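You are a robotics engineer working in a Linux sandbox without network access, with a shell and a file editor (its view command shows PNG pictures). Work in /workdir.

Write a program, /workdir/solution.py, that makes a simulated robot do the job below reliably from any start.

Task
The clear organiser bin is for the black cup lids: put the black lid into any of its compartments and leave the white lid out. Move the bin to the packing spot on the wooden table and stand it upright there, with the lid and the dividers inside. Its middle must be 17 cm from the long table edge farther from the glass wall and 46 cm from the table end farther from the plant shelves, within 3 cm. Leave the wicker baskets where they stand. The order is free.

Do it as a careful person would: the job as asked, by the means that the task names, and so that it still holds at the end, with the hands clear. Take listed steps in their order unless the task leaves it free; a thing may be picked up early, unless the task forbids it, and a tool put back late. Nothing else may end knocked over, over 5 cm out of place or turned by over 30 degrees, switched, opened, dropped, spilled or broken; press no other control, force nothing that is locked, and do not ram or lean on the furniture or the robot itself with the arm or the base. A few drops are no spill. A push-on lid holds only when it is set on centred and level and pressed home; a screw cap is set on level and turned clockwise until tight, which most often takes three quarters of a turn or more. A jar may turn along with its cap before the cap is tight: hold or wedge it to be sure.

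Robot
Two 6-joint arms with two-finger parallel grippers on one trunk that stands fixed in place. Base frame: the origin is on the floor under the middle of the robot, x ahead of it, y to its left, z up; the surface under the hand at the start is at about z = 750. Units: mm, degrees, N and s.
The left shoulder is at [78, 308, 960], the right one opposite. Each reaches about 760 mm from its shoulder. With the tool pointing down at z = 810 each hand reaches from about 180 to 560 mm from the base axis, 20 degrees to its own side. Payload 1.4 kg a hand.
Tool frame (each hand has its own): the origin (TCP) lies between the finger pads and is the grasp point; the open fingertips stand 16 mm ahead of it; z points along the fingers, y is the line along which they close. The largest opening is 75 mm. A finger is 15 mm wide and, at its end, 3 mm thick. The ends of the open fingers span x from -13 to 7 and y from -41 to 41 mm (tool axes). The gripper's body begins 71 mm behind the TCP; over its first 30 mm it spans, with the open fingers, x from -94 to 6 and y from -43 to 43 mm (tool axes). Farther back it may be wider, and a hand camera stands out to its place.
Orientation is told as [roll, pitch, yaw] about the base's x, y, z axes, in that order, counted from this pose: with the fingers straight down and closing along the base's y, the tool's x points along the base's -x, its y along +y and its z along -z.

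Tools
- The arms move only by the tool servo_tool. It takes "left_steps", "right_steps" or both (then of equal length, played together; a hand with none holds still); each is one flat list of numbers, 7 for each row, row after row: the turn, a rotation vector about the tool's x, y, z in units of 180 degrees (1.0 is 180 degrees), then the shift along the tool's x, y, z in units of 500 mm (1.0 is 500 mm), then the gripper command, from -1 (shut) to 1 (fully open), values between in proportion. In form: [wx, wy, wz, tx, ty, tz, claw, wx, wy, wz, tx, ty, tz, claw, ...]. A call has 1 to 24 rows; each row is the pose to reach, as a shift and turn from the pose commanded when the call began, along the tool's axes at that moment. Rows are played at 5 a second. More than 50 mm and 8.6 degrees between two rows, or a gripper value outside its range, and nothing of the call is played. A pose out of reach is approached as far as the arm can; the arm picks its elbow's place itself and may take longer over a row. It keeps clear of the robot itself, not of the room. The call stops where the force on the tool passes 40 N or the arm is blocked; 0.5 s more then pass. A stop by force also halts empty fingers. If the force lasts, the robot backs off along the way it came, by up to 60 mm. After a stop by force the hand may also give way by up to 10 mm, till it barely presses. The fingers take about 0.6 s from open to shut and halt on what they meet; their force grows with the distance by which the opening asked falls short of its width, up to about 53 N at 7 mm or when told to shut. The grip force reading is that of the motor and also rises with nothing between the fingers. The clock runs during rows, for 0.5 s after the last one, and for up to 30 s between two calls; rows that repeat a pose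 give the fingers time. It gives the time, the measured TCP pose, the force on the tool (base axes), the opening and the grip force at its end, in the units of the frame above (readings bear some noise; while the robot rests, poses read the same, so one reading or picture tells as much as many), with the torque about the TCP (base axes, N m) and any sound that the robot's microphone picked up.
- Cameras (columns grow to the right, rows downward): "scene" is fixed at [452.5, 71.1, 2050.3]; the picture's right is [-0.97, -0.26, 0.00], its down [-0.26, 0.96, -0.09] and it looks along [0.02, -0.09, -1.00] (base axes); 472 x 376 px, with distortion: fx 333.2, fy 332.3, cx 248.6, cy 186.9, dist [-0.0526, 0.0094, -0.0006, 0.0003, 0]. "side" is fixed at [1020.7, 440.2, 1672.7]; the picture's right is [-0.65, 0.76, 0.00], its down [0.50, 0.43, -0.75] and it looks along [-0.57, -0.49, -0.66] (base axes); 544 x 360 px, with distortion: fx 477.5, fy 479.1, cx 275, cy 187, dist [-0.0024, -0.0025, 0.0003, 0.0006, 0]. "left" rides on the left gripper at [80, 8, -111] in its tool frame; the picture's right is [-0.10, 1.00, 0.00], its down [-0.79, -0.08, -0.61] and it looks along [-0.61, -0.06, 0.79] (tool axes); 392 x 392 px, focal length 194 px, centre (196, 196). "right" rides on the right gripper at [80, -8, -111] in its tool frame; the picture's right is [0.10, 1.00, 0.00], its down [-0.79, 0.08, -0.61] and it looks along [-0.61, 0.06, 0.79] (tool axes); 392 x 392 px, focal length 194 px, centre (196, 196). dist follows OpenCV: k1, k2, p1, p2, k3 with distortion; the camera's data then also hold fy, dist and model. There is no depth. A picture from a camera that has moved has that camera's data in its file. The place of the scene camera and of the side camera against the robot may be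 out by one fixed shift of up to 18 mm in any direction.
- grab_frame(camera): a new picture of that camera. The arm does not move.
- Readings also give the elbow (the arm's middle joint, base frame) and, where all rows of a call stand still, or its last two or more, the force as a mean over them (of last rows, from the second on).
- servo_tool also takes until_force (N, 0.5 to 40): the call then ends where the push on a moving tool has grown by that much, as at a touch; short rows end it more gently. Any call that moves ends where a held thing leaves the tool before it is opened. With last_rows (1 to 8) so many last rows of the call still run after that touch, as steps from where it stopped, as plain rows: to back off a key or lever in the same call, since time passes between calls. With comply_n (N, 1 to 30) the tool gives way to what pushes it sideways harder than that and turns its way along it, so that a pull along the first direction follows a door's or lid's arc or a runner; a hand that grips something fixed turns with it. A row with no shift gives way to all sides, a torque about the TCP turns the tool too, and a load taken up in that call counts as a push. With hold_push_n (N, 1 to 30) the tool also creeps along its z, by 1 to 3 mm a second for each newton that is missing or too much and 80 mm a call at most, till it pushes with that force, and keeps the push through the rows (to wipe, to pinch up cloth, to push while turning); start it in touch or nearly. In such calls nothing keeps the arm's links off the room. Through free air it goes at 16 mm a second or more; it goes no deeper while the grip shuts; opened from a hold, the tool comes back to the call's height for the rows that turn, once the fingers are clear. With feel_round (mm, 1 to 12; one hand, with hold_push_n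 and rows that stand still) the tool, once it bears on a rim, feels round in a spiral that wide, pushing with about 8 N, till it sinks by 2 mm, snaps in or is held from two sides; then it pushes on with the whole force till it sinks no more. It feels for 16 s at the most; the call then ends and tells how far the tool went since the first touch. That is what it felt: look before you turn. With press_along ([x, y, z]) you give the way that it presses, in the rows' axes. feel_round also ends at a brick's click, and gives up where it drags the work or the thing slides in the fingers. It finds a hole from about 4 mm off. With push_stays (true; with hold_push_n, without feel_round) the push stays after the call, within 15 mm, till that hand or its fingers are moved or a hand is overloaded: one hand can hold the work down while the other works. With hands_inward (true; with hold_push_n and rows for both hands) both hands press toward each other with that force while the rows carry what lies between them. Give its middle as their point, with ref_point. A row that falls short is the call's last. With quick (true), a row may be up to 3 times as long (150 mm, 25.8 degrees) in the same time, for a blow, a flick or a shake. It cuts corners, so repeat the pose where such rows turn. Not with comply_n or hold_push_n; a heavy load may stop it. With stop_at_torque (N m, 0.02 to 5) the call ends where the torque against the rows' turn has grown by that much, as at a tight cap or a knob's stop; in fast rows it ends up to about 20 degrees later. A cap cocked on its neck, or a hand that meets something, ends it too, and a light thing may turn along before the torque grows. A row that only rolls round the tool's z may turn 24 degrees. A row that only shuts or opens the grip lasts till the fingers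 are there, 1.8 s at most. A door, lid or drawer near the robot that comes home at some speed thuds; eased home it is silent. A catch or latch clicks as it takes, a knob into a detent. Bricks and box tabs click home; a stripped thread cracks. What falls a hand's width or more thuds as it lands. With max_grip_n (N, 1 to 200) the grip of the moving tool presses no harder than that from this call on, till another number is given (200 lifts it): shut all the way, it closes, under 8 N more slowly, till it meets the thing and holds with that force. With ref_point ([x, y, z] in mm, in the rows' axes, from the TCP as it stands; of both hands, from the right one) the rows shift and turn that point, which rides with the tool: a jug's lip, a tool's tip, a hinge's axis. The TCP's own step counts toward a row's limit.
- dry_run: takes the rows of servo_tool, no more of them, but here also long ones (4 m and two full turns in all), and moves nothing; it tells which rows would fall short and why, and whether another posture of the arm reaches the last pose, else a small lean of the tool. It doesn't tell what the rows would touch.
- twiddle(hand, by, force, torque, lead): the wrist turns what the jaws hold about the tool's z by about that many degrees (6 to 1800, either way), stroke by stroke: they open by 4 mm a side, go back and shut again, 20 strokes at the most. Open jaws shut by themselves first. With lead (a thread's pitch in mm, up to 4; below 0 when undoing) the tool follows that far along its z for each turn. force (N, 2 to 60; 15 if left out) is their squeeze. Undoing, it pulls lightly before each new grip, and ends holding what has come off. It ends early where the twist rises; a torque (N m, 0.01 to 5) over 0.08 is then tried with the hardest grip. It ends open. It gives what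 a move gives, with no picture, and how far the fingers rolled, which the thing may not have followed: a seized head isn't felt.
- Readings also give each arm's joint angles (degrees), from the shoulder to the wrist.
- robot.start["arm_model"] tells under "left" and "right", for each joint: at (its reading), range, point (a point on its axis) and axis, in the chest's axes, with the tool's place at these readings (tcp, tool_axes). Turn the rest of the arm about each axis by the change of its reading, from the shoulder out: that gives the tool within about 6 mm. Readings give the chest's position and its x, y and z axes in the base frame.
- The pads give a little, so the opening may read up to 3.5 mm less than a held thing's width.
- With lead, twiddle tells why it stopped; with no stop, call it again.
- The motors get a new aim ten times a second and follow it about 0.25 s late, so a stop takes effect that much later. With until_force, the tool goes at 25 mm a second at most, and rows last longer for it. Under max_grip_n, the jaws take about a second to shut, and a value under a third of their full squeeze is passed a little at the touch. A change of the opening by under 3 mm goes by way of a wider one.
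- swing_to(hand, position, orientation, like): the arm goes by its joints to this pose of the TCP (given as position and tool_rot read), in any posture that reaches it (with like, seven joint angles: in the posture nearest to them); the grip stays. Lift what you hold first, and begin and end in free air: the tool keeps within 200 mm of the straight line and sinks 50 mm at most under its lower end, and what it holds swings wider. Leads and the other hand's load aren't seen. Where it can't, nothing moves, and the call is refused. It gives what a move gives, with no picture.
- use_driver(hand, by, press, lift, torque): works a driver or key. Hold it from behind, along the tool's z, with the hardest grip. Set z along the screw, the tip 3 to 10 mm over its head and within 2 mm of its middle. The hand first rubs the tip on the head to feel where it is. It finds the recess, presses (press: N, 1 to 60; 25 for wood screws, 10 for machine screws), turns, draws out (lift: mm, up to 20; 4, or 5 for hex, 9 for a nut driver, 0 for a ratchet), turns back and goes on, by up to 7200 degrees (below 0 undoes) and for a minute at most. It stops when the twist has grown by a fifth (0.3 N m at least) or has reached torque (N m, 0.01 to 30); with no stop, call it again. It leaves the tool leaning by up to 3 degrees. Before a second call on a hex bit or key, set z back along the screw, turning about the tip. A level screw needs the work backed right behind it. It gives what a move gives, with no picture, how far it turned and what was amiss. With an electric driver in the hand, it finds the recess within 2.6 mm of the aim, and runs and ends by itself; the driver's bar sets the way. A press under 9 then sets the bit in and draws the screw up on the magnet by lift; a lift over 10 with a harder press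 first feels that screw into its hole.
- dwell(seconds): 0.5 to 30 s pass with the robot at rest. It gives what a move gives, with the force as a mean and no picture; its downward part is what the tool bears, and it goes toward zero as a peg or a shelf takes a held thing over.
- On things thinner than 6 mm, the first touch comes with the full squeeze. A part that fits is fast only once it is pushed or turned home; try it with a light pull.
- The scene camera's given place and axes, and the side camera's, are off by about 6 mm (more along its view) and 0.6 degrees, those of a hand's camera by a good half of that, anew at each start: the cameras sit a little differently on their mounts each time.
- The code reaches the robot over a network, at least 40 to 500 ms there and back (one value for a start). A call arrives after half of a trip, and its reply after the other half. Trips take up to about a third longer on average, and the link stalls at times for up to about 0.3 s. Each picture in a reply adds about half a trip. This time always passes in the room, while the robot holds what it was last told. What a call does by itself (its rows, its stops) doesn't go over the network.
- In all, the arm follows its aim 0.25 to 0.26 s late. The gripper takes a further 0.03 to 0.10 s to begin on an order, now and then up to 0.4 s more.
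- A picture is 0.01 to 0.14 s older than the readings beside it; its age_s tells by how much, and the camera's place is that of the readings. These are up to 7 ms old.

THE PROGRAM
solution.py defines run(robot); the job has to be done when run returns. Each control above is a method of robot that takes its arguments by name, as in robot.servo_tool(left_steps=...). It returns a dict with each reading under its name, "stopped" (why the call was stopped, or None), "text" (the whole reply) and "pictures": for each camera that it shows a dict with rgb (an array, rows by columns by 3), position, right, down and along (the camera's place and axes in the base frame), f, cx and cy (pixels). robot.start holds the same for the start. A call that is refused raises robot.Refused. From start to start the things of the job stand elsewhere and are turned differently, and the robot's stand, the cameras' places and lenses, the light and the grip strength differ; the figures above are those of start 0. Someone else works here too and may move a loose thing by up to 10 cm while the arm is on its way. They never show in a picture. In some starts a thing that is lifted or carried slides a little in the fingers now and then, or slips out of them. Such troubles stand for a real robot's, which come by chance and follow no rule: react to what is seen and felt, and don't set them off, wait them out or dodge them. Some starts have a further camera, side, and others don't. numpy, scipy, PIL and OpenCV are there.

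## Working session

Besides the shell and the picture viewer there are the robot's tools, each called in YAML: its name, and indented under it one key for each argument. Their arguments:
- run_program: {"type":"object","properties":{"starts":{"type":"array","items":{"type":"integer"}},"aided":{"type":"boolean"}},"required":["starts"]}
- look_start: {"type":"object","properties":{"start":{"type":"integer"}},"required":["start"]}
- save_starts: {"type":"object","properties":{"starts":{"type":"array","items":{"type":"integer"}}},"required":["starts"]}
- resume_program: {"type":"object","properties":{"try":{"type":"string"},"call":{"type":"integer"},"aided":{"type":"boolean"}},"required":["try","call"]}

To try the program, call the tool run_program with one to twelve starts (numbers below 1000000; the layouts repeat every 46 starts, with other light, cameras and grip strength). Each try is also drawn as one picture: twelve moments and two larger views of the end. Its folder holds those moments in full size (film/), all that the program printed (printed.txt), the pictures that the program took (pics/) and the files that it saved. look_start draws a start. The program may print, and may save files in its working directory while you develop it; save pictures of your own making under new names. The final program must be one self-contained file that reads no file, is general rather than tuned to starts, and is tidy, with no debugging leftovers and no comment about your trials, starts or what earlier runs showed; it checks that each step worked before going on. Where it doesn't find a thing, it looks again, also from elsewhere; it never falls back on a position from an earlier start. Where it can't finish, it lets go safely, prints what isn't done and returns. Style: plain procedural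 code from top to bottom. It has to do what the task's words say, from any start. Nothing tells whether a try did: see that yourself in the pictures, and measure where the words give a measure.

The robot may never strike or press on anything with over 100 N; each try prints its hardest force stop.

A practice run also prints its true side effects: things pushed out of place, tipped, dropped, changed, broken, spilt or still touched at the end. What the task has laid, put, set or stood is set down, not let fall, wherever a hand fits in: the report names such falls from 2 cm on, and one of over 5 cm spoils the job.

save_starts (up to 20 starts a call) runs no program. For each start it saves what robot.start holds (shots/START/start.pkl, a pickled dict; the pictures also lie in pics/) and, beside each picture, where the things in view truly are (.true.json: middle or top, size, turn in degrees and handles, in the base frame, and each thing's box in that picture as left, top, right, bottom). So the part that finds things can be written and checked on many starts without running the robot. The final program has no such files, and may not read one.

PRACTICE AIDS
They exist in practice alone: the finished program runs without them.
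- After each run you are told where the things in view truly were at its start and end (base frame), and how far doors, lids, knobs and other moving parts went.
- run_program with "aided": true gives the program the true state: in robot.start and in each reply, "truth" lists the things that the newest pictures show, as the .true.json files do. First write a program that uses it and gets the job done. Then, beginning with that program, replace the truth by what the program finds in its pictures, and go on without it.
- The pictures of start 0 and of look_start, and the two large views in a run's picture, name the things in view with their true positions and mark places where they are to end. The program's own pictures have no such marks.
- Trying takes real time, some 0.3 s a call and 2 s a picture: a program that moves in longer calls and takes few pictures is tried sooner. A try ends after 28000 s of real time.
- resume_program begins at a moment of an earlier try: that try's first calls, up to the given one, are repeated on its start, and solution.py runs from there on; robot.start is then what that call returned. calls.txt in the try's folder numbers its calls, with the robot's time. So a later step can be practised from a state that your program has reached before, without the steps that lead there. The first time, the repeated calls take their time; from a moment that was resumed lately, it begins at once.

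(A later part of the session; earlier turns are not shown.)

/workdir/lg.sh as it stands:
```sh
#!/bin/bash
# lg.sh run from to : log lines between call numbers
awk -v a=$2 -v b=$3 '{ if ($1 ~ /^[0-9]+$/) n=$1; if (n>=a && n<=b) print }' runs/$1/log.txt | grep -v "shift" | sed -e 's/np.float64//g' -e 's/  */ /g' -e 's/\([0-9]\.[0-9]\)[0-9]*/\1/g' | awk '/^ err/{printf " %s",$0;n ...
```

run_program:
  starts: [200,201,202,203,204,205,206,207,208,209,210,211]
  aided: true

```text
start 200: the program ran to its end; ended at 158 s after 90 calls; force stops 0; side effects: none; picture: runs/040_start200/film.png
truly, at the start (base frame, mm): cup lid middle [570.0, 170.0, 863.0], turned -90.0 degrees; clear organiser bin middle [603.0, -402.0, 838.0], turned -90.0 degrees; wooden table top [670.0, 0.0, 750.0], turned -90.0 degrees; cup lid middle [420.0, 381.0, 759.0], turned -90.0 degrees; short divider middle [601.0, -342.0, 818.0], turned 0.0 degrees; long divider middle [598.0, -402.0, 818.0], turned -90.0 degrees; large basket lid middle [650.0, 250.0, 849.0], turned -90.0 degrees; short divider middle [601.0, -462.0, 818.0], turned 0.0 degrees; large lidded basket middle [650.0, 250.0, 797.0], turned -90.0 degrees
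truly, at the end (base frame, mm): cup lid middle [333.0, -124.0, 763.0], turned -112.0 degrees; clear organiser bin middle [397.0, -249.0, 838.0], turned -91.0 degrees; wooden table top [670.0, 0.0, 750.0], turned -90.0 degrees; cup lid middle [420.0, 381.0, 759.0], turned -90.0 degrees; short divider middle [393.0, -309.0, 818.0], turned -1.0 degrees
Done: the bin stands on its spot with the black lid in it.

start 201: the program ran to its end; ended at 158 s after 90 calls; force stops 0; side effects: none; picture: runs/040_start201/film.png
truly, at the start (base frame, mm): cup lid middle [620.0, 220.0, 863.0], turned -90.0 degrees; clear organiser bin middle [453.0, -277.0, 838.0], turned -90.0 degrees; wooden table top [720.0, 50.0, 750.0], turned -90.0 degrees; cup lid middle [470.0, 334.0, 759.0], turned -90.0 degrees; long divider middle [448.0, -277.0, 818.0], turned -90.0 degrees; short divider middle [451.0, -337.0, 818.0], turned 0.0 degrees; short divider middle [451.0, -217.0, 818.0], turned 0.0 degrees; large basket lid middle [700.0, 300.0, 849.0], turned -90.0 degrees; large lidded basket middle [700.0, 300.0, 797.0], turned -90.0 degrees
truly, at the end (base frame, mm): cup lid middle [389.0, -86.0, 763.0], turned -112.0 degrees; clear organiser bin middle [452.0, -206.0, 838.0], turned -93.0 degrees; wooden table top [720.0, 50.0, 750.0], turned -90.0 degrees
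Done: the bin stands on its spot with the black lid in it.

start 202: the program ran to its end; ended at 246 s after 113 calls; force stops 0; side effects: none; picture: runs/040_start202/film.png
truly, at the start (base frame, mm): cup lid middle [620.0, 170.0, 863.0], turned -90.0 degrees; clear organiser bin middle [575.0, -369.0, 838.0], turned -90.0 degrees; wooden table top [720.0, 0.0, 750.0], turned -90.0 degrees; cup lid middle [470.0, 265.0, 759.0], turned -90.0 degrees; short divider middle [573.0, -309.0, 818.0], turned 0.0 degrees; long divider middle [570.0, -369.0, 818.0], turned -90.0 degrees; short divider middle [573.0, -429.0, 818.0], turned 0.0 degrees; large basket lid middle [700.0, 250.0, 849.0], turned -90.0 degrees; large lidded basket middle [700.0, 250.0, 797.0], turned -90.0 degrees
truly, at the end (base frame, mm): cup lid middle [387.0, -117.0, 763.0], turned -104.0 degrees; clear organiser bin middle [449.0, -250.0, 838.0], turned -92.0 degrees; wooden table top [720.0, 0.0, 750.0], turned -90.0 degrees
Setback: the lid is not where it was
Done: the bin stands on its spot with the black lid in it.

start 203: the program ran to its end; ended at 160 s after 90 calls; force stops 0; side effects: none; picture: runs/040_start203/film.png
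truly, at the start (base frame, mm): cup lid middle [570.0, 220.0, 863.0], turned -90.0 degrees; clear organiser bin middle [555.0, -341.0, 838.0], turned -90.0 degrees; wooden table top [670.0, 50.0, 750.0], turned -90.0 degrees; long divider middle [550.0, -341.0, 818.0], turned -90.0 degrees; short divider middle [553.0, -281.0, 818.0], turned 0.0 degrees; short divider middle [553.0, -401.0, 818.0], turned 0.0 degrees; cup lid middle [452.0, 470.0, 759.0], turned -90.0 degrees; large basket lid middle [650.0, 300.0, 849.0], turned -90.0 degrees; large lidded basket middle [650.0, 300.0, 797.0], turned -90.0 degrees
truly, at the end (base frame, mm): cup lid middle [334.0, -67.0, 763.0], turned -111.0 degrees; clear organiser bin middle [397.0, -201.0, 838.0], turned -92.0 degrees; wooden table top [670.0, 50.0, 750.0], turned -90.0 degrees; cup lid middle [452.0, 470.0, 759.0], turned -90.0 degrees
Done: the bin stands on its spot with the black lid in it.

start 204: the program ran to its end; ended at 189 s after 94 calls; force stops 0; side effects: none; picture: runs/040_start204/film.png
truly, at the start (base frame, mm): cup lid middle [520.0, 170.0, 863.0], turned -90.0 degrees; clear organiser bin middle [505.0, -210.0, 838.0], turned -90.0 degrees; wooden table top [620.0, 0.0, 750.0], turned -90.0 degrees; short divider middle [503.0, -270.0, 818.0], turned 0.0 degrees; cup lid middle [370.0, 371.0, 759.0], turned -90.0 degrees; long divider middle [500.0, -210.0, 818.0], turned -90.0 degrees; short divider middle [503.0, -150.0, 818.0], turned 0.0 degrees; large basket lid middle [600.0, 250.0, 849.0], turned -90.0 degrees; large lidded basket middle [600.0, 250.0, 797.0], turned -90.0 degrees
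truly, at the end (base frame, mm): cup lid middle [280.0, -118.0, 763.0], turned -97.0 degrees; clear organiser bin middle [351.0, -246.0, 838.0], turned -89.0 degrees; wooden table top [620.0, 0.0, 750.0], turned -90.0 degrees; short divider middle [351.0, -306.0, 818.0], turned 1.0 degrees; cup lid middle [370.0, 371.0, 759.0], turned -90.0 degrees
Done: the bin stands on its spot with the black lid in it.

start 205: the program ran to its end; ended at 192 s after 107 calls; force stops 0; side effects: none; picture: runs/040_start205/film.png
truly, at the start (base frame, mm): cup lid middle [520.0, 170.0, 863.0], turned -90.0 degrees; clear organiser bin middle [573.0, -390.0, 838.0], turned -90.0 degrees; wooden table top [620.0, 0.0, 750.0], turned -90.0 degrees; cup lid middle [370.0, 387.0, 759.0], turned -90.0 degrees; short divider middle [571.0, -330.0, 818.0], turned 0.0 degrees; long divider middle [568.0, -390.0, 818.0], turned -90.0 degrees; large basket lid middle [600.0, 250.0, 849.0], turned -90.0 degrees; large lidded basket middle [600.0, 250.0, 797.0], turned -90.0 degrees; short divider middle [571.0, -450.0, 818.0], turned 0.0 degrees
truly, at the end (base frame, mm): cup lid middle [289.0, -117.0, 763.0], turned -101.0 degrees; clear organiser bin middle [351.0, -248.0, 838.0], turned -92.0 degrees; wooden table top [620.0, 0.0, 750.0], turned -90.0 degrees; short divider middle [348.0, -308.0, 818.0], turned -2.0 degrees; cup lid middle [370.0, 387.0, 759.0], turned -90.0 degrees; long divider middle [347.0, -248.0, 818.0], turned -92.0 degrees
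Setback: the lid is not where it was
Done: the bin stands on its spot with the black lid in it.

start 206: the program ran to its end; ended at 199 s after 105 calls; force stops 0; side effects: none; picture: runs/040_start206/film.png
truly, at the start (base frame, mm): cup lid middle [570.0, 170.0, 863.0], turned -90.0 degrees; clear organiser bin middle [569.0, -280.0, 838.0], turned -90.0 degrees; wooden table top [670.0, 0.0, 750.0], turned -90.0 degrees; cup lid middle [420.0, 338.0, 759.0], turned -90.0 degrees; long divider middle [564.0, -280.0, 818.0], turned -90.0 degrees; short divider middle [567.0, -340.0, 818.0], turned 0.0 degrees; short divider middle [567.0, -220.0, 818.0], turned 0.0 degrees; large basket lid middle [650.0, 250.0, 849.0], turned -90.0 degrees; large lidded basket middle [650.0, 250.0, 797.0], turned -90.0 degrees
truly, at the end (base frame, mm): cup lid middle [336.0, -122.0, 763.0], turned -110.0 degrees; clear organiser bin middle [402.0, -249.0, 838.0], turned -91.0 degrees; wooden table top [670.0, 0.0, 750.0], turned -90.0 degrees; short divider middle [400.0, -309.0, 818.0], turned -1.0 degrees; cup lid middle [420.0, 338.0, 759.0], turned -90.0 degrees
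Setback: the lid is not where it was
Done: the bin stands on its spot with the black lid in it.

start 207: the program ran to its end; ended at 188 s after 105 calls; force stops 0; side effects: none; picture: runs/040_start207/film.png
truly, at the start (base frame, mm): cup lid middle [570.0, 270.0, 863.0], turned -90.0 degrees; clear organiser bin middle [570.0, -294.0, 838.0], turned -90.0 degrees; wooden table top [670.0, 100.0, 750.0], turned -90.0 degrees; cup lid middle [420.0, 365.0, 759.0], turned -90.0 degrees; long divider middle [565.0, -294.0, 818.0], turned -90.0 degrees; short divider middle [568.0, -354.0, 818.0], turned 0.0 degrees; short divider middle [568.0, -234.0, 818.0], turned 0.0 degrees; large basket lid middle [650.0, 350.0, 849.0], turned -90.0 degrees; large lidded basket middle [650.0, 350.0, 797.0], turned -90.0 degrees
truly, at the end (base frame, mm): cup lid middle [336.0, -30.0, 763.0], turned -111.0 degrees; clear organiser bin middle [401.0, -149.0, 838.0], turned -91.0 degrees; wooden table top [670.0, 100.0, 750.0], turned -90.0 degrees; cup lid middle [420.0, 365.0, 759.0], turned -90.0 degrees
Setback: the lid is not where it was
Done: the bin stands on its spot with the black lid in it.

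start 208: the program ran to its end; ended at 178 s after 99 calls; force stops 0; side effects: none; picture: runs/040_start208/film.png
truly, at the start (base frame, mm): cup lid middle [520.0, 220.0, 863.0], turned -90.0 degrees; clear organiser bin middle [555.0, -153.0, 838.0], turned -90.0 degrees; wooden table top [620.0, 50.0, 750.0], turned -90.0 degrees; short divider middle [553.0, -213.0, 818.0], turned 0.0 degrees; large basket lid middle [600.0, 300.0, 849.0], turned -90.0 degrees; long divider middle [550.0, -153.0, 818.0], turned -90.0 degrees; large lidded basket middle [600.0, 300.0, 797.0], turned -90.0 degrees; cup lid middle [370.0, 532.0, 759.0], turned -90.0 degrees; short divider middle [553.0, -93.0, 818.0], turned 0.0 degrees
truly, at the end (base frame, mm): cup lid middle [286.0, -66.0, 763.0], turned -99.0 degrees; clear organiser bin middle [354.0, -197.0, 838.0], turned -89.0 degrees; wooden table top [620.0, 50.0, 750.0], turned -90.0 degrees; cup lid middle [370.0, 532.0, 759.0], turned -90.0 degrees; short divider middle [353.0, -257.0, 818.0], turned 1.0 degrees
Done: the bin stands on its spot with the black lid in it.

start 209: the program ran to its end; ended at 198 s after 90 calls; force stops 0; side effects: none; picture: runs/040_start209/film.png
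truly, at the start (base frame, mm): cup lid middle [570.0, 170.0, 863.0], turned -90.0 degrees; clear organiser bin middle [508.0, -326.0, 838.0], turned -90.0 degrees; wooden table top [670.0, 0.0, 750.0], turned -90.0 degrees; long divider middle [503.0, -326.0, 818.0], turned -90.0 degrees; cup lid middle [420.0, 340.0, 759.0], turned -90.0 degrees; short divider middle [506.0, -266.0, 818.0], turned 0.0 degrees; short divider middle [506.0, -386.0, 818.0], turned 0.0 degrees; large basket lid middle [650.0, 250.0, 849.0], turned -90.0 degrees; large lidded basket middle [650.0, 250.0, 797.0], turned -90.0 degrees
truly, at the end (base frame, mm): cup lid middle [339.0, -125.0, 763.0], turned -111.0 degrees; clear organiser bin middle [403.0, -246.0, 838.0], turned -91.0 degrees; wooden table top [670.0, 0.0, 750.0], turned -90.0 degrees; paper cup middle [350.0, 830.0, 805.0], turned -80.0 degrees; cup lid middle [420.0, 340.0, 759.0], turned -90.0 degrees; short divider middle [400.0, -306.0, 818.0], turned -1.0 degrees
Done: the bin stands on its spot with the black lid in it.

start 210: the program ran to its end; ended at 165 s after 90 calls; force stops 0; side effects: none; picture: runs/040_start210/film.png
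truly, at the start (base frame, mm): cup lid middle [620.0, 220.0, 863.0], turned -90.0 degrees; clear organiser bin middle [568.0, -136.0, 838.0], turned -90.0 degrees; short divider middle [566.0, -196.0, 818.0], turned 0.0 degrees; long divider middle [563.0, -136.0, 818.0], turned -90.0 degrees; short divider middle [566.0, -76.0, 818.0], turned 0.0 degrees; large basket lid middle [700.0, 300.0, 849.0], turned -90.0 degrees; large lidded basket middle [700.0, 300.0, 797.0], turned -90.0 degrees; cup lid middle [470.0, 601.0, 759.0], turned -90.0 degrees
truly, at the end (base frame, mm): cup lid middle [377.0, -73.0, 763.0], turned -112.0 degrees; clear organiser bin middle [448.0, -203.0, 838.0], turned -89.0 degrees; wooden table top [720.0, 50.0, 750.0], turned -90.0 degrees; cup lid middle [470.0, 601.0, 759.0], turned -90.0 degrees
Done: the bin stands on its spot with the black lid in it.

start 211: the program ran to its end; ended at 162 s after 90 calls; force stops 0; side effects: none; picture: runs/040_start211/film.png
truly, at the start (base frame, mm): cup lid middle [620.0, 220.0, 863.0], turned -90.0 degrees; clear organiser bin middle [659.0, -181.0, 838.0], turned -90.0 degrees; wooden table top [720.0, 50.0, 750.0], turned -90.0 degrees; cup lid middle [470.0, 417.0, 759.0], turned -90.0 degrees; short divider middle [657.0, -241.0, 818.0], turned 0.0 degrees; long divider middle [654.0, -181.0, 818.0], turned -90.0 degrees; large basket lid middle [700.0, 300.0, 849.0], turned -90.0 degrees; large lidded basket middle [700.0, 300.0, 797.0], turned -90.0 degrees; short divider middle [657.0, -121.0, 818.0], turned 0.0 degrees
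truly, at the end (base frame, mm): cup lid middle [383.0, -71.0, 763.0], turned -113.0 degrees; clear organiser bin middle [447.0, -204.0, 838.0], turned -91.0 degrees; wooden table top [720.0, 50.0, 750.0], turned -90.0 degrees; cup lid middle [470.0, 417.0, 759.0], turned -90.0 degrees
Done: the bin stands on its spot with the black lid in it.
```

```bash
cd /workdir && ls runs | tail -14 && diff <(cat main.py tail.py) solution.py && echo "solution.py = dev build" && cat summ.py | head -30; for r in runs/040_*; do echo "$r: $(grep -c Setback $r/log.txt) setbacks; $(grep 'TRUE large lidded' $r/log.txt | sed -e 's/.*basket //' -e 's/ yaw.*//' | sed -n '1p;$p' | tr '\n' ' ') holds: $(awk '/deepen_grip/{f=1} f && /left [0-9]+ p/ {for(i=1;i<=NF;i++) if($i=="open") printf "%s ", $(i+1)} /lay_lid_down/{f=0}' $r/log.txt | cut -c1-120)"; done
```

```text
038_start48
039_start48
040_start200
040_start201
040_start202
040_start203
040_start204
040_start205
040_start206
040_start207
040_start208
040_start209
040_start210
040_start211
solution.py = dev build
import json,pickle,glob,os,sys
for s in sorted(int(x) for x in os.listdir('shots')):
    if not os.path.exists(f'shots/{s}/start.pkl'): continue
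    st=pickle.load(open(f'shots/{s}/start.pkl','rb'))
    T=json.load(open(f'shots/{s}/pics/000_scene.true.json'))['things']
    print('==',s,list(st['pictures']),'L',st['left_position'],'R',st['right_position'], 'scene',st['pictures']['scene']['position'],st['pictures']['scene']['rgb'].shape, round(st['pictures']['scene']['f']))
    for t in T:
        if 'divider' in t['name'] or t['name']=='large basket lid': continue
        print('   ',t['name'],t.get('centre',t.get('top')),t['size'],t['yaw'],t.get('tilt'))
runs/040_start200: 0 setbacks; [650.0, 250.0, 797.0] [650.0, 250.0, 797.0]  holds: 17.7 23.9 23.9 15.7 15.7 15.7 15.7 15.7 15.6 15.6 15.6 15.6 29.4 29.5 
runs/040_start201: 0 setbacks; [700.0, 300.0, 797.0] [700.0, 300.0, 797.0]  holds: 17.9 24.1 24.1 16.0 16.0 15.9 15.9 15.9 15.9 15.8 15.8 15.8 30.0 30.0 
runs/040_start202: 1 setbacks; [700.0, 250.0, 797.0] [700.0, 250.0, 797.0]  holds: 17.5 23.6 23.6 15.5 15.1 15.0 15.0 15.0 15.0 15.0 15.0 14.8 30.1 30.1 
runs/040_start203: 0 setbacks; [650.0, 300.0, 797.0] [650.0, 300.0, 797.0]  holds: 17.9 24.2 23.8 16.4 16.2 14.1 14.0 14.0 14.0 14.0 14.0 14.0 30.0 30.0 
runs/040_start204: 0 setbacks; [600.0, 250.0, 797.0] [600.0, 250.0, 797.0]  holds: 17.7 23.7 23.8 15.6 14.5 14.5 14.5 14.5 14.4 14.4 14.4 14.4 30.1 30.1 
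runs/040_start205: 1 setbacks; [600.0, 250.0, 797.0] [600.0, 250.0, 797.0]  holds: 17.4 23.8 23.8 15.8 15.7 15.7 15.7 15.0 15.0 14.9 15.0 14.9 29.8 29.8 
runs/040_start206: 1 setbacks; [650.0, 250.0, 797.0] [650.0, 250.0, 797.0]  holds: 17.8 24.4 24.4 16.1 16.0 16.0 16.0 15.8 15.8 15.8 15.8 15.8 29.7 29.6 
runs/040_start207: 1 setbacks; [650.0, 350.0, 797.0] [650.0, 350.0, 797.0]  holds: 17.7 23.8 23.8 16.1 15.6 15.6 15.6 15.6 15.6 15.6 15.6 15.6 29.8 29.7 
runs/040_start208: 0 setbacks; [600.0, 300.0, 797.0] [600.0, 300.0, 797.0]  holds: 17.9 24.4 24.4 16.2 15.6 13.8 13.9 13.9 13.9 13.9 13.9 13.9 29.9 29.9 
runs/040_start209: 0 setbacks; [650.0, 250.0, 797.0] [650.0, 250.0, 797.0]  holds: 17.7 23.8 23.8 16.2 16.1 16.1 16.1 16.1 16.0 16.0 16.0 16.0 30.0 30.0 
runs/040_start210: 0 setbacks; [700.0, 300.0, 797.0] [700.0, 300.0, 797.0]  holds: 17.9 23.7 23.7 16.7 16.3 16.3 16.2 15.3 15.2 14.0 14.0 14.0 29.8 29.8 
runs/040_start211: 0 setbacks; [700.0, 300.0, 797.0] [700.0, 300.0, 797.0]  holds: 17.6 23.7 23.7 16.5 16.5 16.5 16.5 15.7 15.7 15.7 15.7 15.7 30.7 30.7 
```

View /workdir/runs/040_start202/film.png

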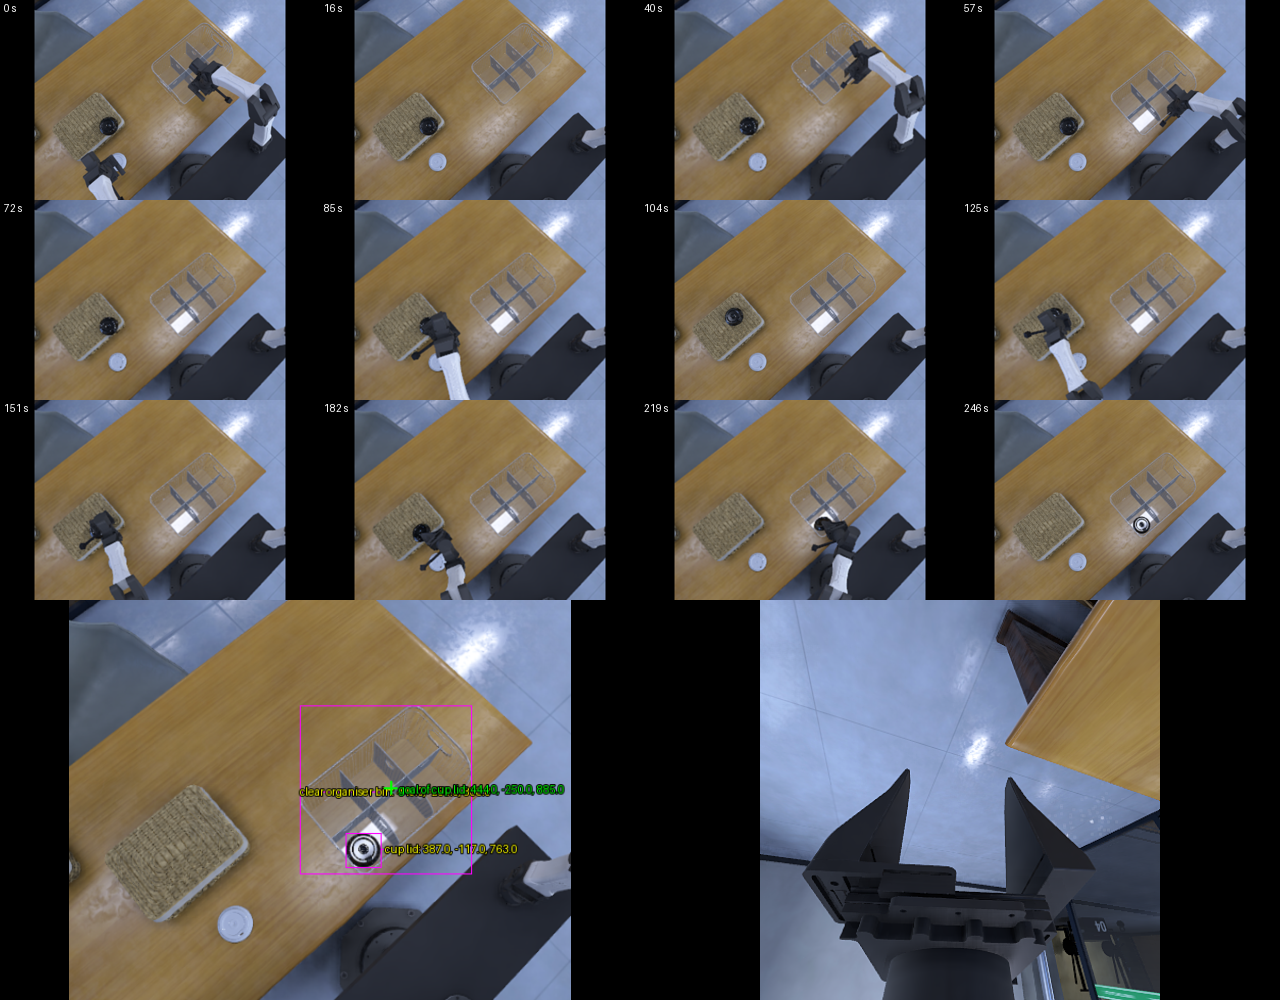

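run_program:
  starts: [212,213,214,215,216,217,218,219,220,221,223,236]
  aided: true

```text
start 212: the program ran to its end; ended at 223 s after 106 calls; force stops 0; side effects: none; picture: runs/041_start212/film.png
truly, at the start (base frame, mm): cup lid middle [620.0, 170.0, 863.0], turned -90.0 degrees; clear organiser bin middle [632.0, -202.0, 838.0], turned -90.0 degrees; wooden table top [720.0, 0.0, 750.0], turned -90.0 degrees; cup lid middle [470.0, 492.0, 759.0], turned -90.0 degrees; short divider middle [630.0, -262.0, 818.0], turned 0.0 degrees; long divider middle [627.0, -202.0, 818.0], turned -90.0 degrees; short divider middle [630.0, -142.0, 818.0], turned 0.0 degrees; large basket lid middle [700.0, 250.0, 849.0], turned -90.0 degrees; large lidded basket middle [700.0, 250.0, 797.0], turned -90.0 degrees
truly, at the end (base frame, mm): cup lid middle [389.0, -119.0, 763.0], turned -101.0 degrees; clear organiser bin middle [456.0, -249.0, 838.0], turned -90.0 degrees; wooden table top [720.0, 0.0, 750.0], turned -90.0 degrees; paper cup middle [400.0, 830.0, 805.0], turned -80.0 degrees; cup lid middle [470.0, 492.0, 759.0], turned -90.0 degrees
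Setback: the lid is not where it was
Done: the bin stands on its spot with the black lid in it.

start 213: the program ran to its end; ended at 192 s after 92 calls; force stops 0; side effects: none; picture: runs/041_start213/film.png
truly, at the start (base frame, mm): cup lid middle [177.0, 559.0, 863.0], turned -45.0 degrees; clear organiser bin middle [571.0, 29.0, 838.0], turned -45.0 degrees; wooden table top [368.0, 509.0, 750.0], turned -45.0 degrees; short divider middle [527.0, 70.0, 818.0], turned 45.0 degrees; long divider middle [567.0, 25.0, 818.0], turned -45.0 degrees; short divider middle [612.0, -15.0, 818.0], turned 45.0 degrees; large basket lid middle [177.0, 672.0, 849.0], turned -45.0 degrees; cup lid middle [25.0, 498.0, 759.0], turned -45.0 degrees; large lidded basket middle [177.0, 672.0, 797.0], turned -45.0 degrees
truly, at the end (base frame, mm): cup lid middle [285.0, 118.0, 763.0], turned -129.0 degrees; clear organiser bin middle [348.0, 142.0, 838.0], turned -73.0 degrees; wooden table top [368.0, 509.0, 750.0], turned -45.0 degrees; cup lid middle [25.0, 498.0, 759.0], turned -45.0 degrees; large basket lid middle [177.0, 672.0, 849.0], turned -45.0 degrees; large lidded basket middle [177.0, 672.0, 797.0], turned -45.0 degrees
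Done: the bin stands on its spot with the black lid in it.

start 214: the program ran to its end; ended at 249 s after 110 calls; force stops 0; side effects: none; picture: runs/041_start214/film.png
truly, at the start (base frame, mm): cup lid middle [620.0, 220.0, 863.0], turned -90.0 degrees; clear organiser bin middle [706.0, -271.0, 838.0], turned -90.0 degrees; wooden table top [720.0, 50.0, 750.0], turned -90.0 degrees; cup lid middle [470.0, 432.0, 759.0], turned -90.0 degrees; large basket lid middle [700.0, 300.0, 849.0], turned -90.0 degrees; long divider middle [701.0, -271.0, 818.0], turned -90.0 degrees; large lidded basket middle [700.0, 300.0, 797.0], turned -90.0 degrees; short divider middle [704.0, -331.0, 818.0], turned 0.0 degrees; short divider middle [704.0, -211.0, 818.0], turned 0.0 degrees
truly, at the end (base frame, mm): cup lid middle [385.0, -78.0, 763.0], turned -112.0 degrees; clear organiser bin middle [446.0, -205.0, 838.0], turned -93.0 degrees; wooden table top [720.0, 50.0, 750.0], turned -90.0 degrees; cup lid middle [470.0, 432.0, 759.0], turned -90.0 degrees; paper cup middle [400.0, 880.0, 805.0], turned -80.0 degrees
Setback: the lid is not where it was
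Done: the bin stands on its spot with the black lid in it.

start 215: the program ran to its end; ended at 185 s after 105 calls; force stops 0; side effects: none; picture: runs/041_start215/film.png
truly, at the start (base frame, mm): cup lid middle [570.0, 170.0, 863.0], turned -90.0 degrees; clear organiser bin middle [575.0, -431.0, 838.0], turned -90.0 degrees; wooden table top [670.0, 0.0, 750.0], turned -90.0 degrees; cup lid middle [420.0, 299.0, 759.0], turned -90.0 degrees; short divider middle [573.0, -371.0, 818.0], turned 0.0 degrees; long divider middle [570.0, -431.0, 818.0], turned -90.0 degrees; large basket lid middle [650.0, 250.0, 849.0], turned -90.0 degrees; short divider middle [573.0, -491.0, 818.0], turned 0.0 degrees; large lidded basket middle [650.0, 250.0, 797.0], turned -90.0 degrees
truly, at the end (base frame, mm): cup lid middle [340.0, -129.0, 763.0], turned -106.0 degrees; clear organiser bin middle [400.0, -254.0, 838.0], turned -93.0 degrees; wooden table top [670.0, 0.0, 750.0], turned -90.0 degrees; paper cup middle [350.0, 830.0, 805.0], turned -80.0 degrees; short divider middle [395.0, -314.0, 818.0], turned -3.0 degrees; long divider middle [396.0, -253.0, 818.0], turned -93.0 degrees
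Setback: the lid is not where it was
Done: the bin stands on its spot with the black lid in it.

start 216: the program ran to its end; ended at 164 s after 91 calls; force stops 0; side effects: none; picture: runs/041_start216/film.png
truly, at the start (base frame, mm): cup lid middle [247.0, 488.0, 863.0], turned -45.0 degrees; clear organiser bin middle [541.0, 122.0, 838.0], turned -45.0 degrees; wooden table top [438.0, 438.0, 750.0], turned -45.0 degrees; large basket lid middle [247.0, 601.0, 849.0], turned -45.0 degrees; large lidded basket middle [247.0, 601.0, 797.0], turned -45.0 degrees; cup lid middle [56.0, 467.0, 759.0], turned -45.0 degrees; medium basket lid middle [163.0, 1039.0, 844.0], turned -45.0 degrees; small lidded basket middle [157.0, 1045.0, 888.0], turned -39.0 degrees; short divider middle [582.0, 78.0, 818.0], turned 45.0 degrees; medium lidded basket middle [163.0, 1039.0, 795.0], turned -45.0 degrees; long divider middle [537.0, 119.0, 818.0], turned -45.0 degrees
truly, at the end (base frame, mm): cup lid middle [296.0, 100.0, 763.0], turned -82.0 degrees; clear organiser bin middle [425.0, 65.0, 838.0], turned -45.0 degrees; wooden table top [438.0, 438.0, 750.0], turned -45.0 degrees; cup lid middle [56.0, 467.0, 759.0], turned -45.0 degrees; large basket lid middle [249.0, 603.0, 849.0], turned -45.0 degrees; large lidded basket middle [248.0, 601.0, 797.0], turned -45.0 degrees
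Done: the bin stands on its spot with the black lid in it.

start 217: the program ran to its end; ended at 204 s after 107 calls; force stops 0; side effects: none; picture: runs/041_start217/film.png
truly, at the start (base frame, mm): cup lid middle [570.0, 220.0, 863.0], turned -90.0 degrees; clear organiser bin middle [576.0, -477.0, 838.0], turned -90.0 degrees; wooden table top [670.0, 50.0, 750.0], turned -90.0 degrees; cup lid middle [420.0, 287.0, 759.0], turned -90.0 degrees; short divider middle [574.0, -417.0, 818.0], turned 0.0 degrees; long divider middle [571.0, -477.0, 818.0], turned -90.0 degrees; large basket lid middle [650.0, 300.0, 849.0], turned -90.0 degrees; large lidded basket middle [650.0, 300.0, 797.0], turned -90.0 degrees; short divider middle [574.0, -537.0, 818.0], turned 0.0 degrees
truly, at the end (base frame, mm): cup lid middle [343.0, -72.0, 763.0], turned -102.0 degrees; clear organiser bin middle [402.0, -196.0, 838.0], turned -93.0 degrees; wooden table top [670.0, 50.0, 750.0], turned -90.0 degrees
Setback: the lid is not where it was
Done: the bin stands on its spot with the black lid in it.

start 218: the program ran to its end; ended at 159 s after 90 calls; force stops 0; side effects: none; picture: runs/041_start218/film.png
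truly, at the start (base frame, mm): cup lid middle [620.0, 220.0, 863.0], turned -90.0 degrees; clear organiser bin middle [560.0, -515.0, 838.0], turned -90.0 degrees; wooden table top [720.0, 50.0, 750.0], turned -90.0 degrees; cup lid middle [470.0, 287.0, 759.0], turned -90.0 degrees; short divider middle [558.0, -455.0, 818.0], turned 0.0 degrees; long divider middle [555.0, -515.0, 818.0], turned -90.0 degrees; large basket lid middle [700.0, 300.0, 849.0], turned -90.0 degrees; large lidded basket middle [700.0, 300.0, 797.0], turned -90.0 degrees; short divider middle [558.0, -575.0, 818.0], turned 0.0 degrees
truly, at the end (base frame, mm): cup lid middle [393.0, -71.0, 763.0], turned -116.0 degrees; clear organiser bin middle [454.0, -200.0, 838.0], turned -93.0 degrees; wooden table top [720.0, 50.0, 750.0], turned -90.0 degrees; paper cup middle [400.0, 880.0, 805.0], turned -80.0 degrees
Done: the bin stands on its spot with the black lid in it.

start 219: the program ran to its end; ended at 176 s after 97 calls; force stops 0; side effects: none; picture: runs/041_start219/film.png
truly, at the start (base frame, mm): cup lid middle [520.0, 220.0, 863.0], turned -90.0 degrees; clear organiser bin middle [518.0, -244.0, 838.0], turned -90.0 degrees; wooden table top [620.0, 50.0, 750.0], turned -90.0 degrees; cup lid middle [370.0, 310.0, 759.0], turned -90.0 degrees; short divider middle [516.0, -304.0, 818.0], turned 0.0 degrees; long divider middle [513.0, -244.0, 818.0], turned -90.0 degrees; short divider middle [516.0, -184.0, 818.0], turned 0.0 degrees; large basket lid middle [600.0, 300.0, 849.0], turned -90.0 degrees; large lidded basket middle [600.0, 300.0, 797.0], turned -90.0 degrees
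truly, at the end (base frame, mm): cup lid middle [289.0, -74.0, 763.0], turned -98.0 degrees; clear organiser bin middle [350.0, -204.0, 838.0], turned -92.0 degrees; wooden table top [620.0, 50.0, 750.0], turned -90.0 degrees; paper cup middle [300.0, 880.0, 805.0], turned -80.0 degrees; short divider middle [348.0, -264.0, 818.0], turned -1.0 degrees; cup lid middle [370.0, 310.0, 759.0], turned -90.0 degrees
Done: the bin stands on its spot with the black lid in it.

start 220: the program ran to its end; ended at 200 s after 105 calls; force stops 0; side effects: none; picture: runs/041_start220/film.png
truly, at the start (base frame, mm): cup lid middle [570.0, 270.0, 863.0], turned -90.0 degrees; clear organiser bin middle [453.0, -237.0, 838.0], turned -90.0 degrees; wooden table top [670.0, 100.0, 750.0], turned -90.0 degrees; short divider middle [451.0, -298.0, 818.0], turned 2.0 degrees; long divider middle [448.0, -238.0, 818.0], turned -90.0 degrees; short divider middle [451.0, -177.0, 818.0], turned 0.0 degrees; cup lid middle [420.0, 462.0, 759.0], turned -90.0 degrees; large basket lid middle [650.0, 350.0, 849.0], turned -90.0 degrees; large lidded basket middle [650.0, 350.0, 797.0], turned -90.0 degrees
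truly, at the end (base frame, mm): cup lid middle [334.0, -17.0, 763.0], turned -114.0 degrees; clear organiser bin middle [397.0, -151.0, 838.0], turned -92.0 degrees; wooden table top [670.0, 100.0, 750.0], turned -90.0 degrees; cup lid middle [420.0, 462.0, 759.0], turned -90.0 degrees
Setback: the lid is not where it was
Done: the bin stands on its spot with the black lid in it.

start 221: the program ran to its end; ended at 167 s after 90 calls; force stops 0; side effects: none; picture: runs/041_start221/film.png
truly, at the start (base frame, mm): cup lid middle [520.0, 270.0, 863.0], turned -90.0 degrees; clear organiser bin middle [498.0, -320.0, 838.0], turned -90.0 degrees; wooden table top [620.0, 100.0, 750.0], turned -90.0 degrees; long divider middle [493.0, -320.0, 818.0], turned -90.0 degrees; short divider middle [496.0, -260.0, 818.0], turned 0.0 degrees; short divider middle [496.0, -380.0, 818.0], turned 0.0 degrees; cup lid middle [370.0, 335.0, 759.0], turned -90.0 degrees; large basket lid middle [600.0, 350.0, 849.0], turned -90.0 degrees; large lidded basket middle [600.0, 350.0, 797.0], turned -90.0 degrees
truly, at the end (base frame, mm): cup lid middle [289.0, -32.0, 763.0], turned -110.0 degrees; clear organiser bin middle [351.0, -153.0, 838.0], turned -92.0 degrees; wooden table top [620.0, 100.0, 750.0], turned -90.0 degrees; cup lid middle [370.0, 335.0, 759.0], turned -90.0 degrees; paper cup middle [300.0, 930.0, 805.0], turned -80.0 degrees
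Done: the bin stands on its spot with the black lid in it.

start 223: the program ran to its end; ended at 174 s after 92 calls; force stops 0; side effects: none; picture: runs/041_start223/film.png
truly, at the start (base frame, mm): cup lid middle [570.0, 220.0, 863.0], turned -90.0 degrees; clear organiser bin middle [565.0, -149.0, 838.0], turned -90.0 degrees; wooden table top [670.0, 50.0, 750.0], turned -90.0 degrees; short divider middle [563.0, -209.0, 818.0], turned 0.0 degrees; long divider middle [560.0, -149.0, 818.0], turned -90.0 degrees; large basket lid middle [650.0, 300.0, 849.0], turned -90.0 degrees; large lidded basket middle [650.0, 300.0, 797.0], turned -90.0 degrees; short divider middle [563.0, -89.0, 818.0], turned 0.0 degrees; cup lid middle [420.0, 573.0, 759.0], turned -90.0 degrees
truly, at the end (base frame, mm): cup lid middle [336.0, -67.0, 763.0], turned -104.0 degrees; clear organiser bin middle [405.0, -195.0, 838.0], turned -89.0 degrees; wooden table top [670.0, 50.0, 750.0], turned -90.0 degrees
Done: the bin stands on its spot with the black lid in it.

start 236: the program ran to its end; ended at 261 s after 129 calls; force stops 0; side effects: none; picture: runs/041_start236/film.png
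truly, at the start (base frame, mm): cup lid middle [247.0, 557.0, 863.0], turned -45.0 degrees; clear organiser bin middle [510.0, 74.0, 838.0], turned -45.0 degrees; wooden table top [438.0, 509.0, 750.0], turned -45.0 degrees; large basket lid middle [247.0, 672.0, 849.0], turned -45.0 degrees; large lidded basket middle [247.0, 672.0, 797.0], turned -45.0 degrees; cup lid middle [-62.0, 602.0, 759.0], turned -45.0 degrees; short divider middle [551.0, 30.0, 818.0], turned 45.0 degrees; long divider middle [506.0, 71.0, 818.0], turned -45.0 degrees; short divider middle [466.0, 115.0, 818.0], turned 45.0 degrees
truly, at the end (base frame, mm): cup lid middle [291.0, 183.0, 763.0], turned -49.0 degrees; clear organiser bin middle [425.0, 135.0, 838.0], turned -47.0 degrees; wooden table top [438.0, 509.0, 750.0], turned -45.0 degrees; cup lid middle [-62.0, 602.0, 759.0], turned -45.0 degrees; large basket lid middle [248.0, 672.0, 849.0], turned -45.0 degrees; large lidded basket middle [247.0, 672.0, 797.0], turned -45.0 degrees
Setback: the lid is not where it was
Setback: the bin is not where it was
Done: the bin stands on its spot with the black lid in it.
```

```bash
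cd /workdir && grep -h "clear_of_robot\|survey" runs/041_start213/log.txt runs/031_start29/log.txt runs/041_start216/log.txt runs/041_start236/log.txt; ./lg.sh 041_start213 10 36; ./lg.sh 041_start236 88 135
```

```text
    10 survey [ 553.5 -307.8  750.     0.     0.    44.8]
    11 clear_of_robot [349.9 138.4 750.    0.    0.   16.8]
    11 clear_of_robot [349.9 138.4 750.    0.    0.   16.8]
    16 clear_of_robot [349.9 138.4 750.    0.    0.   17.8]
    10 survey [ 580.9 -295.7  750.     0.     0.    45. ]
    11 clear_of_robot [375.9 149.8 750.    0.    0.   29. ]
    11 clear_of_robot [375.9 149.8 750.    0.    0.   29. ]
    16 clear_of_robot [375.9 149.8 750.    0.    0.   16. ]
    10 survey [ 624.6 -373.2  750.     0.     0.    44.9]
    11 clear_of_robot [420.4  72.7 750.    0.    0.   44.9]
    11 clear_of_robot [420.4  72.7 750.    0.    0.   44.9]
    16 clear_of_robot [420.4  72.7 750.    0.    0.   44.9]
    10 survey [ 623.1 -297.1  750.     0.     0.    45.3]
    11 clear_of_robot [415.7 147.3 750.    0.    0.   45.3]
    11 clear_of_robot [415.7 147.3 750.    0.    0.   45.3]
    16 clear_of_robot [415.7 147.3 750.    0.    0.   45.3]
    87 clear_of_robot [415.7 147.3 750.    0.    0.   45.3]
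    87 clear_of_robot [415.7 147.3 750.    0.    0.   45.3]
    92 clear_of_robot [415.7 147.3 750.    0.    0.   45.3]

 10 fit_bin [570.1 25. 743.1 -0. 0. 45. ]
 10 find_near_edge ((44.8), (175.8))
 10 find_right_end -608.4
 10 survey [ 553.5 -307.8 750. 0. 0. 44.8]
 11 fit_bin [570.3 24.9 749. -0. 0. 45. ]
 11 clear_of_robot [349.9 138.4 750. 0. 0. 16.8]
 11 clear_of_robot [349.9 138.4 750. 0. 0. 16.8]
 13 32s swing right 23 p [484.9, -62.2, 987.8] F [-2.4, -2.2, -0.8] open 44.0 0.1 q [ 33 33 62 70 87 -101]   err [ 0.8 -0.9 2.7] [ 0.3 -0.3 0. ]
 14 fit_bin [572.8 31.2 753.6 -0.8 0.2 47. ]
 15 41s move right 3 p [490.8, -56.3, 891.7] F [-7.4, -5.1, -1.1] open 44.0 0.0 q [ 34 47 59 69 89 -103]   err [ 0.7 -0.2 0.6] [ 0.1 -0.3 -0. ]
 16 fit_bin [571.6 34.7 754.3 -0.5 0.1 47.2]
 16 clear_of_robot [349.9 138.4 750. 0. 0. 17.8]
 17 50s move right 5 p [489.2, -54.0, 823.9] F [-2.9, -2.3, 2.0] open 44.0 0.0 q [ 35 49 70 56 89 -102]   err [0.4 0.2 2.6] [ 0.2 -0.2 -0.1]
 18 52s set_fingers right 4 p [488.1, -54.1, 822.2] F [-0.3, -1.5, 2.8] open 2.9 53.3 q [ 35 50 70 56 89 -103] 
 19 fit_bin [571.1 26.3 750. -0. 0. 44.9]
 21 58s slide_bin right 20 p [246.3, 101.1, 828.4] F [1.0, -5.2, 2.4] open 2.9 52.6 q [ 70 49 70 58 94 -39] 
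 TRUE clear organiser bin [362.0, 134.0, 838.0] yaw -73.0 tilt 0 [750.0, 926.0]
 22 fit_bin [362.9 131. 749.4 -0. 0. 16.7]
 24 61s slide_bin right 1 p [232.1, 109.2, 829.0] F [-1.3, -7.0, 0.6] open 2.9 53.2 q [ 72 50 69 59 94 -37] 
 TRUE clear organiser bin [348.0, 142.0, 838.0] yaw -73.0 tilt 0 [750.0, 926.0]
 25 fit_bin [349. 139. 748.7 0. 0. 16.5]
 26 63s let_go_of_bin right 1 p [233.0, 109.0, 829.2] F [-0.1, -0.9, -0.3] open 2.9 53.0 q [ 72 50 69 59 94 -37] 
 27 64s set_fingers right 4 p [233.1, 109.0, 829.1] F [-0.8, -3.2, -0.7] open 40.0 0.0 q [ 72 50 69 59 94 -37] 
 28 66s move right 4 p [227.1, 106.1, 884.9] F [0.0, -1.0, -1.6] open 40.0 0.0 q [ 73 47 61 70 94 -37]   err [-0.8 -1.3 -4. ] [-0.8 0.2 0.1]
 30 68s move right 5 p [226.2, 104.6, 995.1] F [-0.9, -1.6, -2.4] open 40.0 0.0 q [ 73 37 52 80 95 -36]   err [-0.9 -1.5 -4.9] [-0.6 0.4 -0.1]
 31 73s swing right 20 p [319.8, -452.1, 1018.5] F [2.6, -0.4, 0.7] open 75.2 0.2 q [-30 3 92 70 90 0]   err [ 0.5 -1.3 -1.5] [-0.1 0.5 -0. ]
 32 swing_to right [ 0.4 -1.2 -1.5]
 33 fit_bin [348.7 138.9 749.3 -0. 0. 16.4]
 33 find_lid [177.4 553.3 853. 0. 0. 44.8]
 35 84s swing left 21 p [143.6, 481.8, 993.8] F [-0.6, 1.7, 2.5] open 75.2 0.1 q [-45 -42 135 59 100 -72]   err [0.2 0.8 2.2] [-0.1 -0. 0.4]
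 36 find_lid [174.6 567.5 855. 0. 0. 44.8]
 36 fit_lid [174.1 567.3 853.9 0.5 1.7 44.8]
 36 find_cover_edge ((28.0), (44.8))


 89 178s swing right 15 p [342.2, 23.1, 988.0] F [-3.1, -3.5, -2.5] open 44.3 0.1 q [43 21 80 65 90 88]   err [-1.2 -1.8 2.2] [-0.2 0.1 0.2]
 90 fit_bin [433. 107.3 751.2 0.3 1.6 44.3]
 91 185s move right 3 p [348.3, 21.3, 891.1] F [-3.2, -3.2, 0.6] open 44.3 0.1 q [42 33 82 60 89 88]   err [-1.2 -0.1 2. ] [ 0. -0.4 -0.1]
 92 fit_bin [436.1 105. 751.7 0.3 1.8 43.8]
 92 clear_of_robot [415.7 147.3 750. 0. 0. 45.3]
 93 193s move right 5 p [351.1, 20.9, 822.7] F [3.4, 2.5, 2.8] open 44.2 0.0 q [42 39 89 48 89 88]   err [0.9 0.7 2.8] [-0.1 -0.3 -0. ]
 94 195s set_fingers right 4 p [349.3, 19.8, 820.5] F [-0.3, 0.1, 3.0] open 2.6 55.5 q [41 39 90 48 88 88] 
 TRUE black [220.0, 631.0, 981.0] yaw -37.0 tilt 54 [937.0, 1025.0]
 TRUE clear organiser bin [440.0, 103.0, 838.0] yaw -46.0 tilt 0 [750.0, 926.0]
 95 fit_bin [431.7 111.3 750.3 0. -0. 44.4]
 97 197s slide_bin right 3 p [340.8, 51.1, 821.0] F [-2.7, -5.5, -0.9] open 2.6 55.0 q [45 41 85 49 89 92] 
 TRUE clear organiser bin [436.0, 130.0, 838.0] yaw -47.0 tilt 0 [750.0, 926.0]
 98 fit_bin [427.2 139. 750. -0. -0. 42.8]
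100 199s slide_bin right 1 p [331.4, 61.0, 822.1] F [1.3, -1.7, -0.7] open 2.6 54.9 q [47 42 85 49 89 94] 
 TRUE clear organiser bin [427.0, 140.0, 838.0] yaw -48.0 tilt 0 [750.0, 927.0]
 101 fit_bin [418.4 148.6 750.5 -0. 0. 42.6]
102 201s let_go_of_bin right 1 p [332.4, 60.5, 821.2] F [-1.4, -2.3, -1.2] open 2.6 55.4 q [47 42 85 49 89 95] 
103 202s set_fingers right 4 p [332.5, 60.3, 821.2] F [-0.5, -0.3, -0.5] open 39.6 0.1 q [47 42 85 49 89 94] 
104 204s move right 4 p [330.0, 55.2, 876.5] F [0.3, -0.2, -1.6] open 39.6 0.1 q [47 37 79 60 89 94]   err [-0.1 -1.1 -4.5] [-0.5 0.5 0. ]
106 206s move right 5 p [330.4, 55.8, 997.0] F [5.4, 4.3, 1.5] open 39.6 0.1 q [46 26 70 70 88 94]   err [ 0.4 0.6 -3. ] [-0.4 0.4 0.2]
107 210s swing right 16 p [321.4, -447.6, 1017.3] F [2.1, -1.6, 0.2] open 74.7 0.1 q [-30 3 93 70 90 0]   err [ 0.9 1.4 -2.7] [0.3 0.2 0. ]
108 swing_to right [ 0.7 1.1 -2.8]
109 212s swing left 2 p [203.7, 635.9, 1028.9] F [0.1, -2.9, -2.3] open 14.2 26.4 q [ -68 -24 135 16 72 -102]   err [-2.1 -3.8 -3.7] [-0.1 0.1 0. ]
 TRUE black [220.0, 632.0, 983.0] yaw -37.0 tilt 54 [939.0, 1027.0]
 110 fit_bin [418.1 148.4 750.2 -0. 0. 42.5]
 111 choose_compartment (128, -20)
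112 221s swing left 23 p [273.1, 198.1, 1015.3] F [1.4, 2.1, 0.0] open 14.8 26.0 q [ 61 -13 124 61 143 -10]   err [-0.8 1.5 -0.9] [0.1 0.6 0.1]
 TRUE black [296.0, 217.0, 997.0] yaw -62.0 tilt 50 [950.0, 1043.0]
 TRUE clear organiser bin [428.0, 136.0, 838.0] yaw -48.0 tilt 0 [750.0, 926.0]
 113 fit_bin [424.1 96.9 761.3 -8.2 -1.4 44.3]
 114 choose_compartment (128, -20)
115 230s move left 4 p [270.3, 167.8, 962.8] F [0.7, 1.3, 1.7] open 14.7 27.0 q [ 64 -8 129 49 142 -2]   err [-0.1 -1. 0.2] [ 0.1 -0.1 0.2]
 TRUE black [295.0, 186.0, 943.0] yaw -61.0 tilt 51 [899.0, 987.0]
 116 fit_bin [419. 99.1 756.5 -8.4 -1.1 44. ]
117 238s move left 5 p [268.4, 158.4, 863.1] F [1.1, 0.7, 2.8] open 14.0 26.5 q [ 66 7 141 23 142 0]   err [-0.3 -0.5 -1.4] [ 0.3 -0.1 0. ]
118 239s move left 3 p [282.9, 162.4, 843.4] F [-0.8, -1.0, -2.0] open 14.0 27.1 q [ 58 7 143 15 132 -10]   err [-0.3 0.2 -0.4] [ 0. -0.3 -0.3]
119 241s move left 5 p [281.9, 160.6, 824.3] F [-1.7, 3.1, 4.4] open 14.0 26.7 q [ 58 11 144 10 132 -10]   err [-1.7 1.4 0.3] [0.3 0. 0. ]
120 242s set_fingers left 4 p [282.5, 161.2, 824.8] F [-1.3, -0.3, 3.8] open 29.9 0.0 q [ 58 11 144 11 132 -10] 
121 246s lay_lid_down left 14 p [259.1, 146.8, 829.2] F [2.7, 3.0, -1.0] open 29.9 0.0 q [ 57 6 141 20 118 -9] 
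122 248s move left 5 p [242.4, 145.0, 843.1] F [1.3, 0.1, -2.7] open 30.0 0.1 q [ 60 2 140 27 117 -6]   err [ 0.7 1.5 -0.6] [ 0.4 -0. 0.1]
123 249s move left 4 p [233.6, 144.3, 905.4] F [1.3, 0.2, -3.4] open 30.0 0.1 q [ 62 -6 132 45 117 -5]   err [-1. 1.9 -1.5] [0.3 0.3 0.1]
125 251s move left 4 p [233.9, 146.0, 999.4] F [-0.8, 2.8, -3.7] open 30.0 0.0 q [ 61 -10 113 68 117 -5]   err [ 0.3 1.7 -0.6] [ 0.2 0.2 -0.1]
126 257s swing left 24 p [119.7, 573.5, 1013.0] F [-0.4, 0.2, 0.6] open 63.3 0.1 q [-73 -1 98 70 97 -1] 
127 260s swing left 8 p [-89.9, 557.7, 1019.7] F [2.7, -1.7, -1.3] open 75.0 0.1 q [-120 2 93 70 90 0]   err [ 1. -1.5 -0.3] [-0.3 0.3 0.1]
128 swing_to left [ 0.8 -1.5 -0.2]
 TRUE black [291.0, 183.0, 763.0] yaw -49.0 tilt 0 [754.0, 773.0]
 TRUE clear organiser bin [425.0, 135.0, 838.0] yaw -47.0 tilt 0 [750.0, 926.0]
 129 fit_bin [416.3 143.8 750. -0. 0. 43. ]
 129 find_lid [281.1 193.3 750. 0. 0. 45.3]
Done: the bin stands on its spot with the black lid in it.
```

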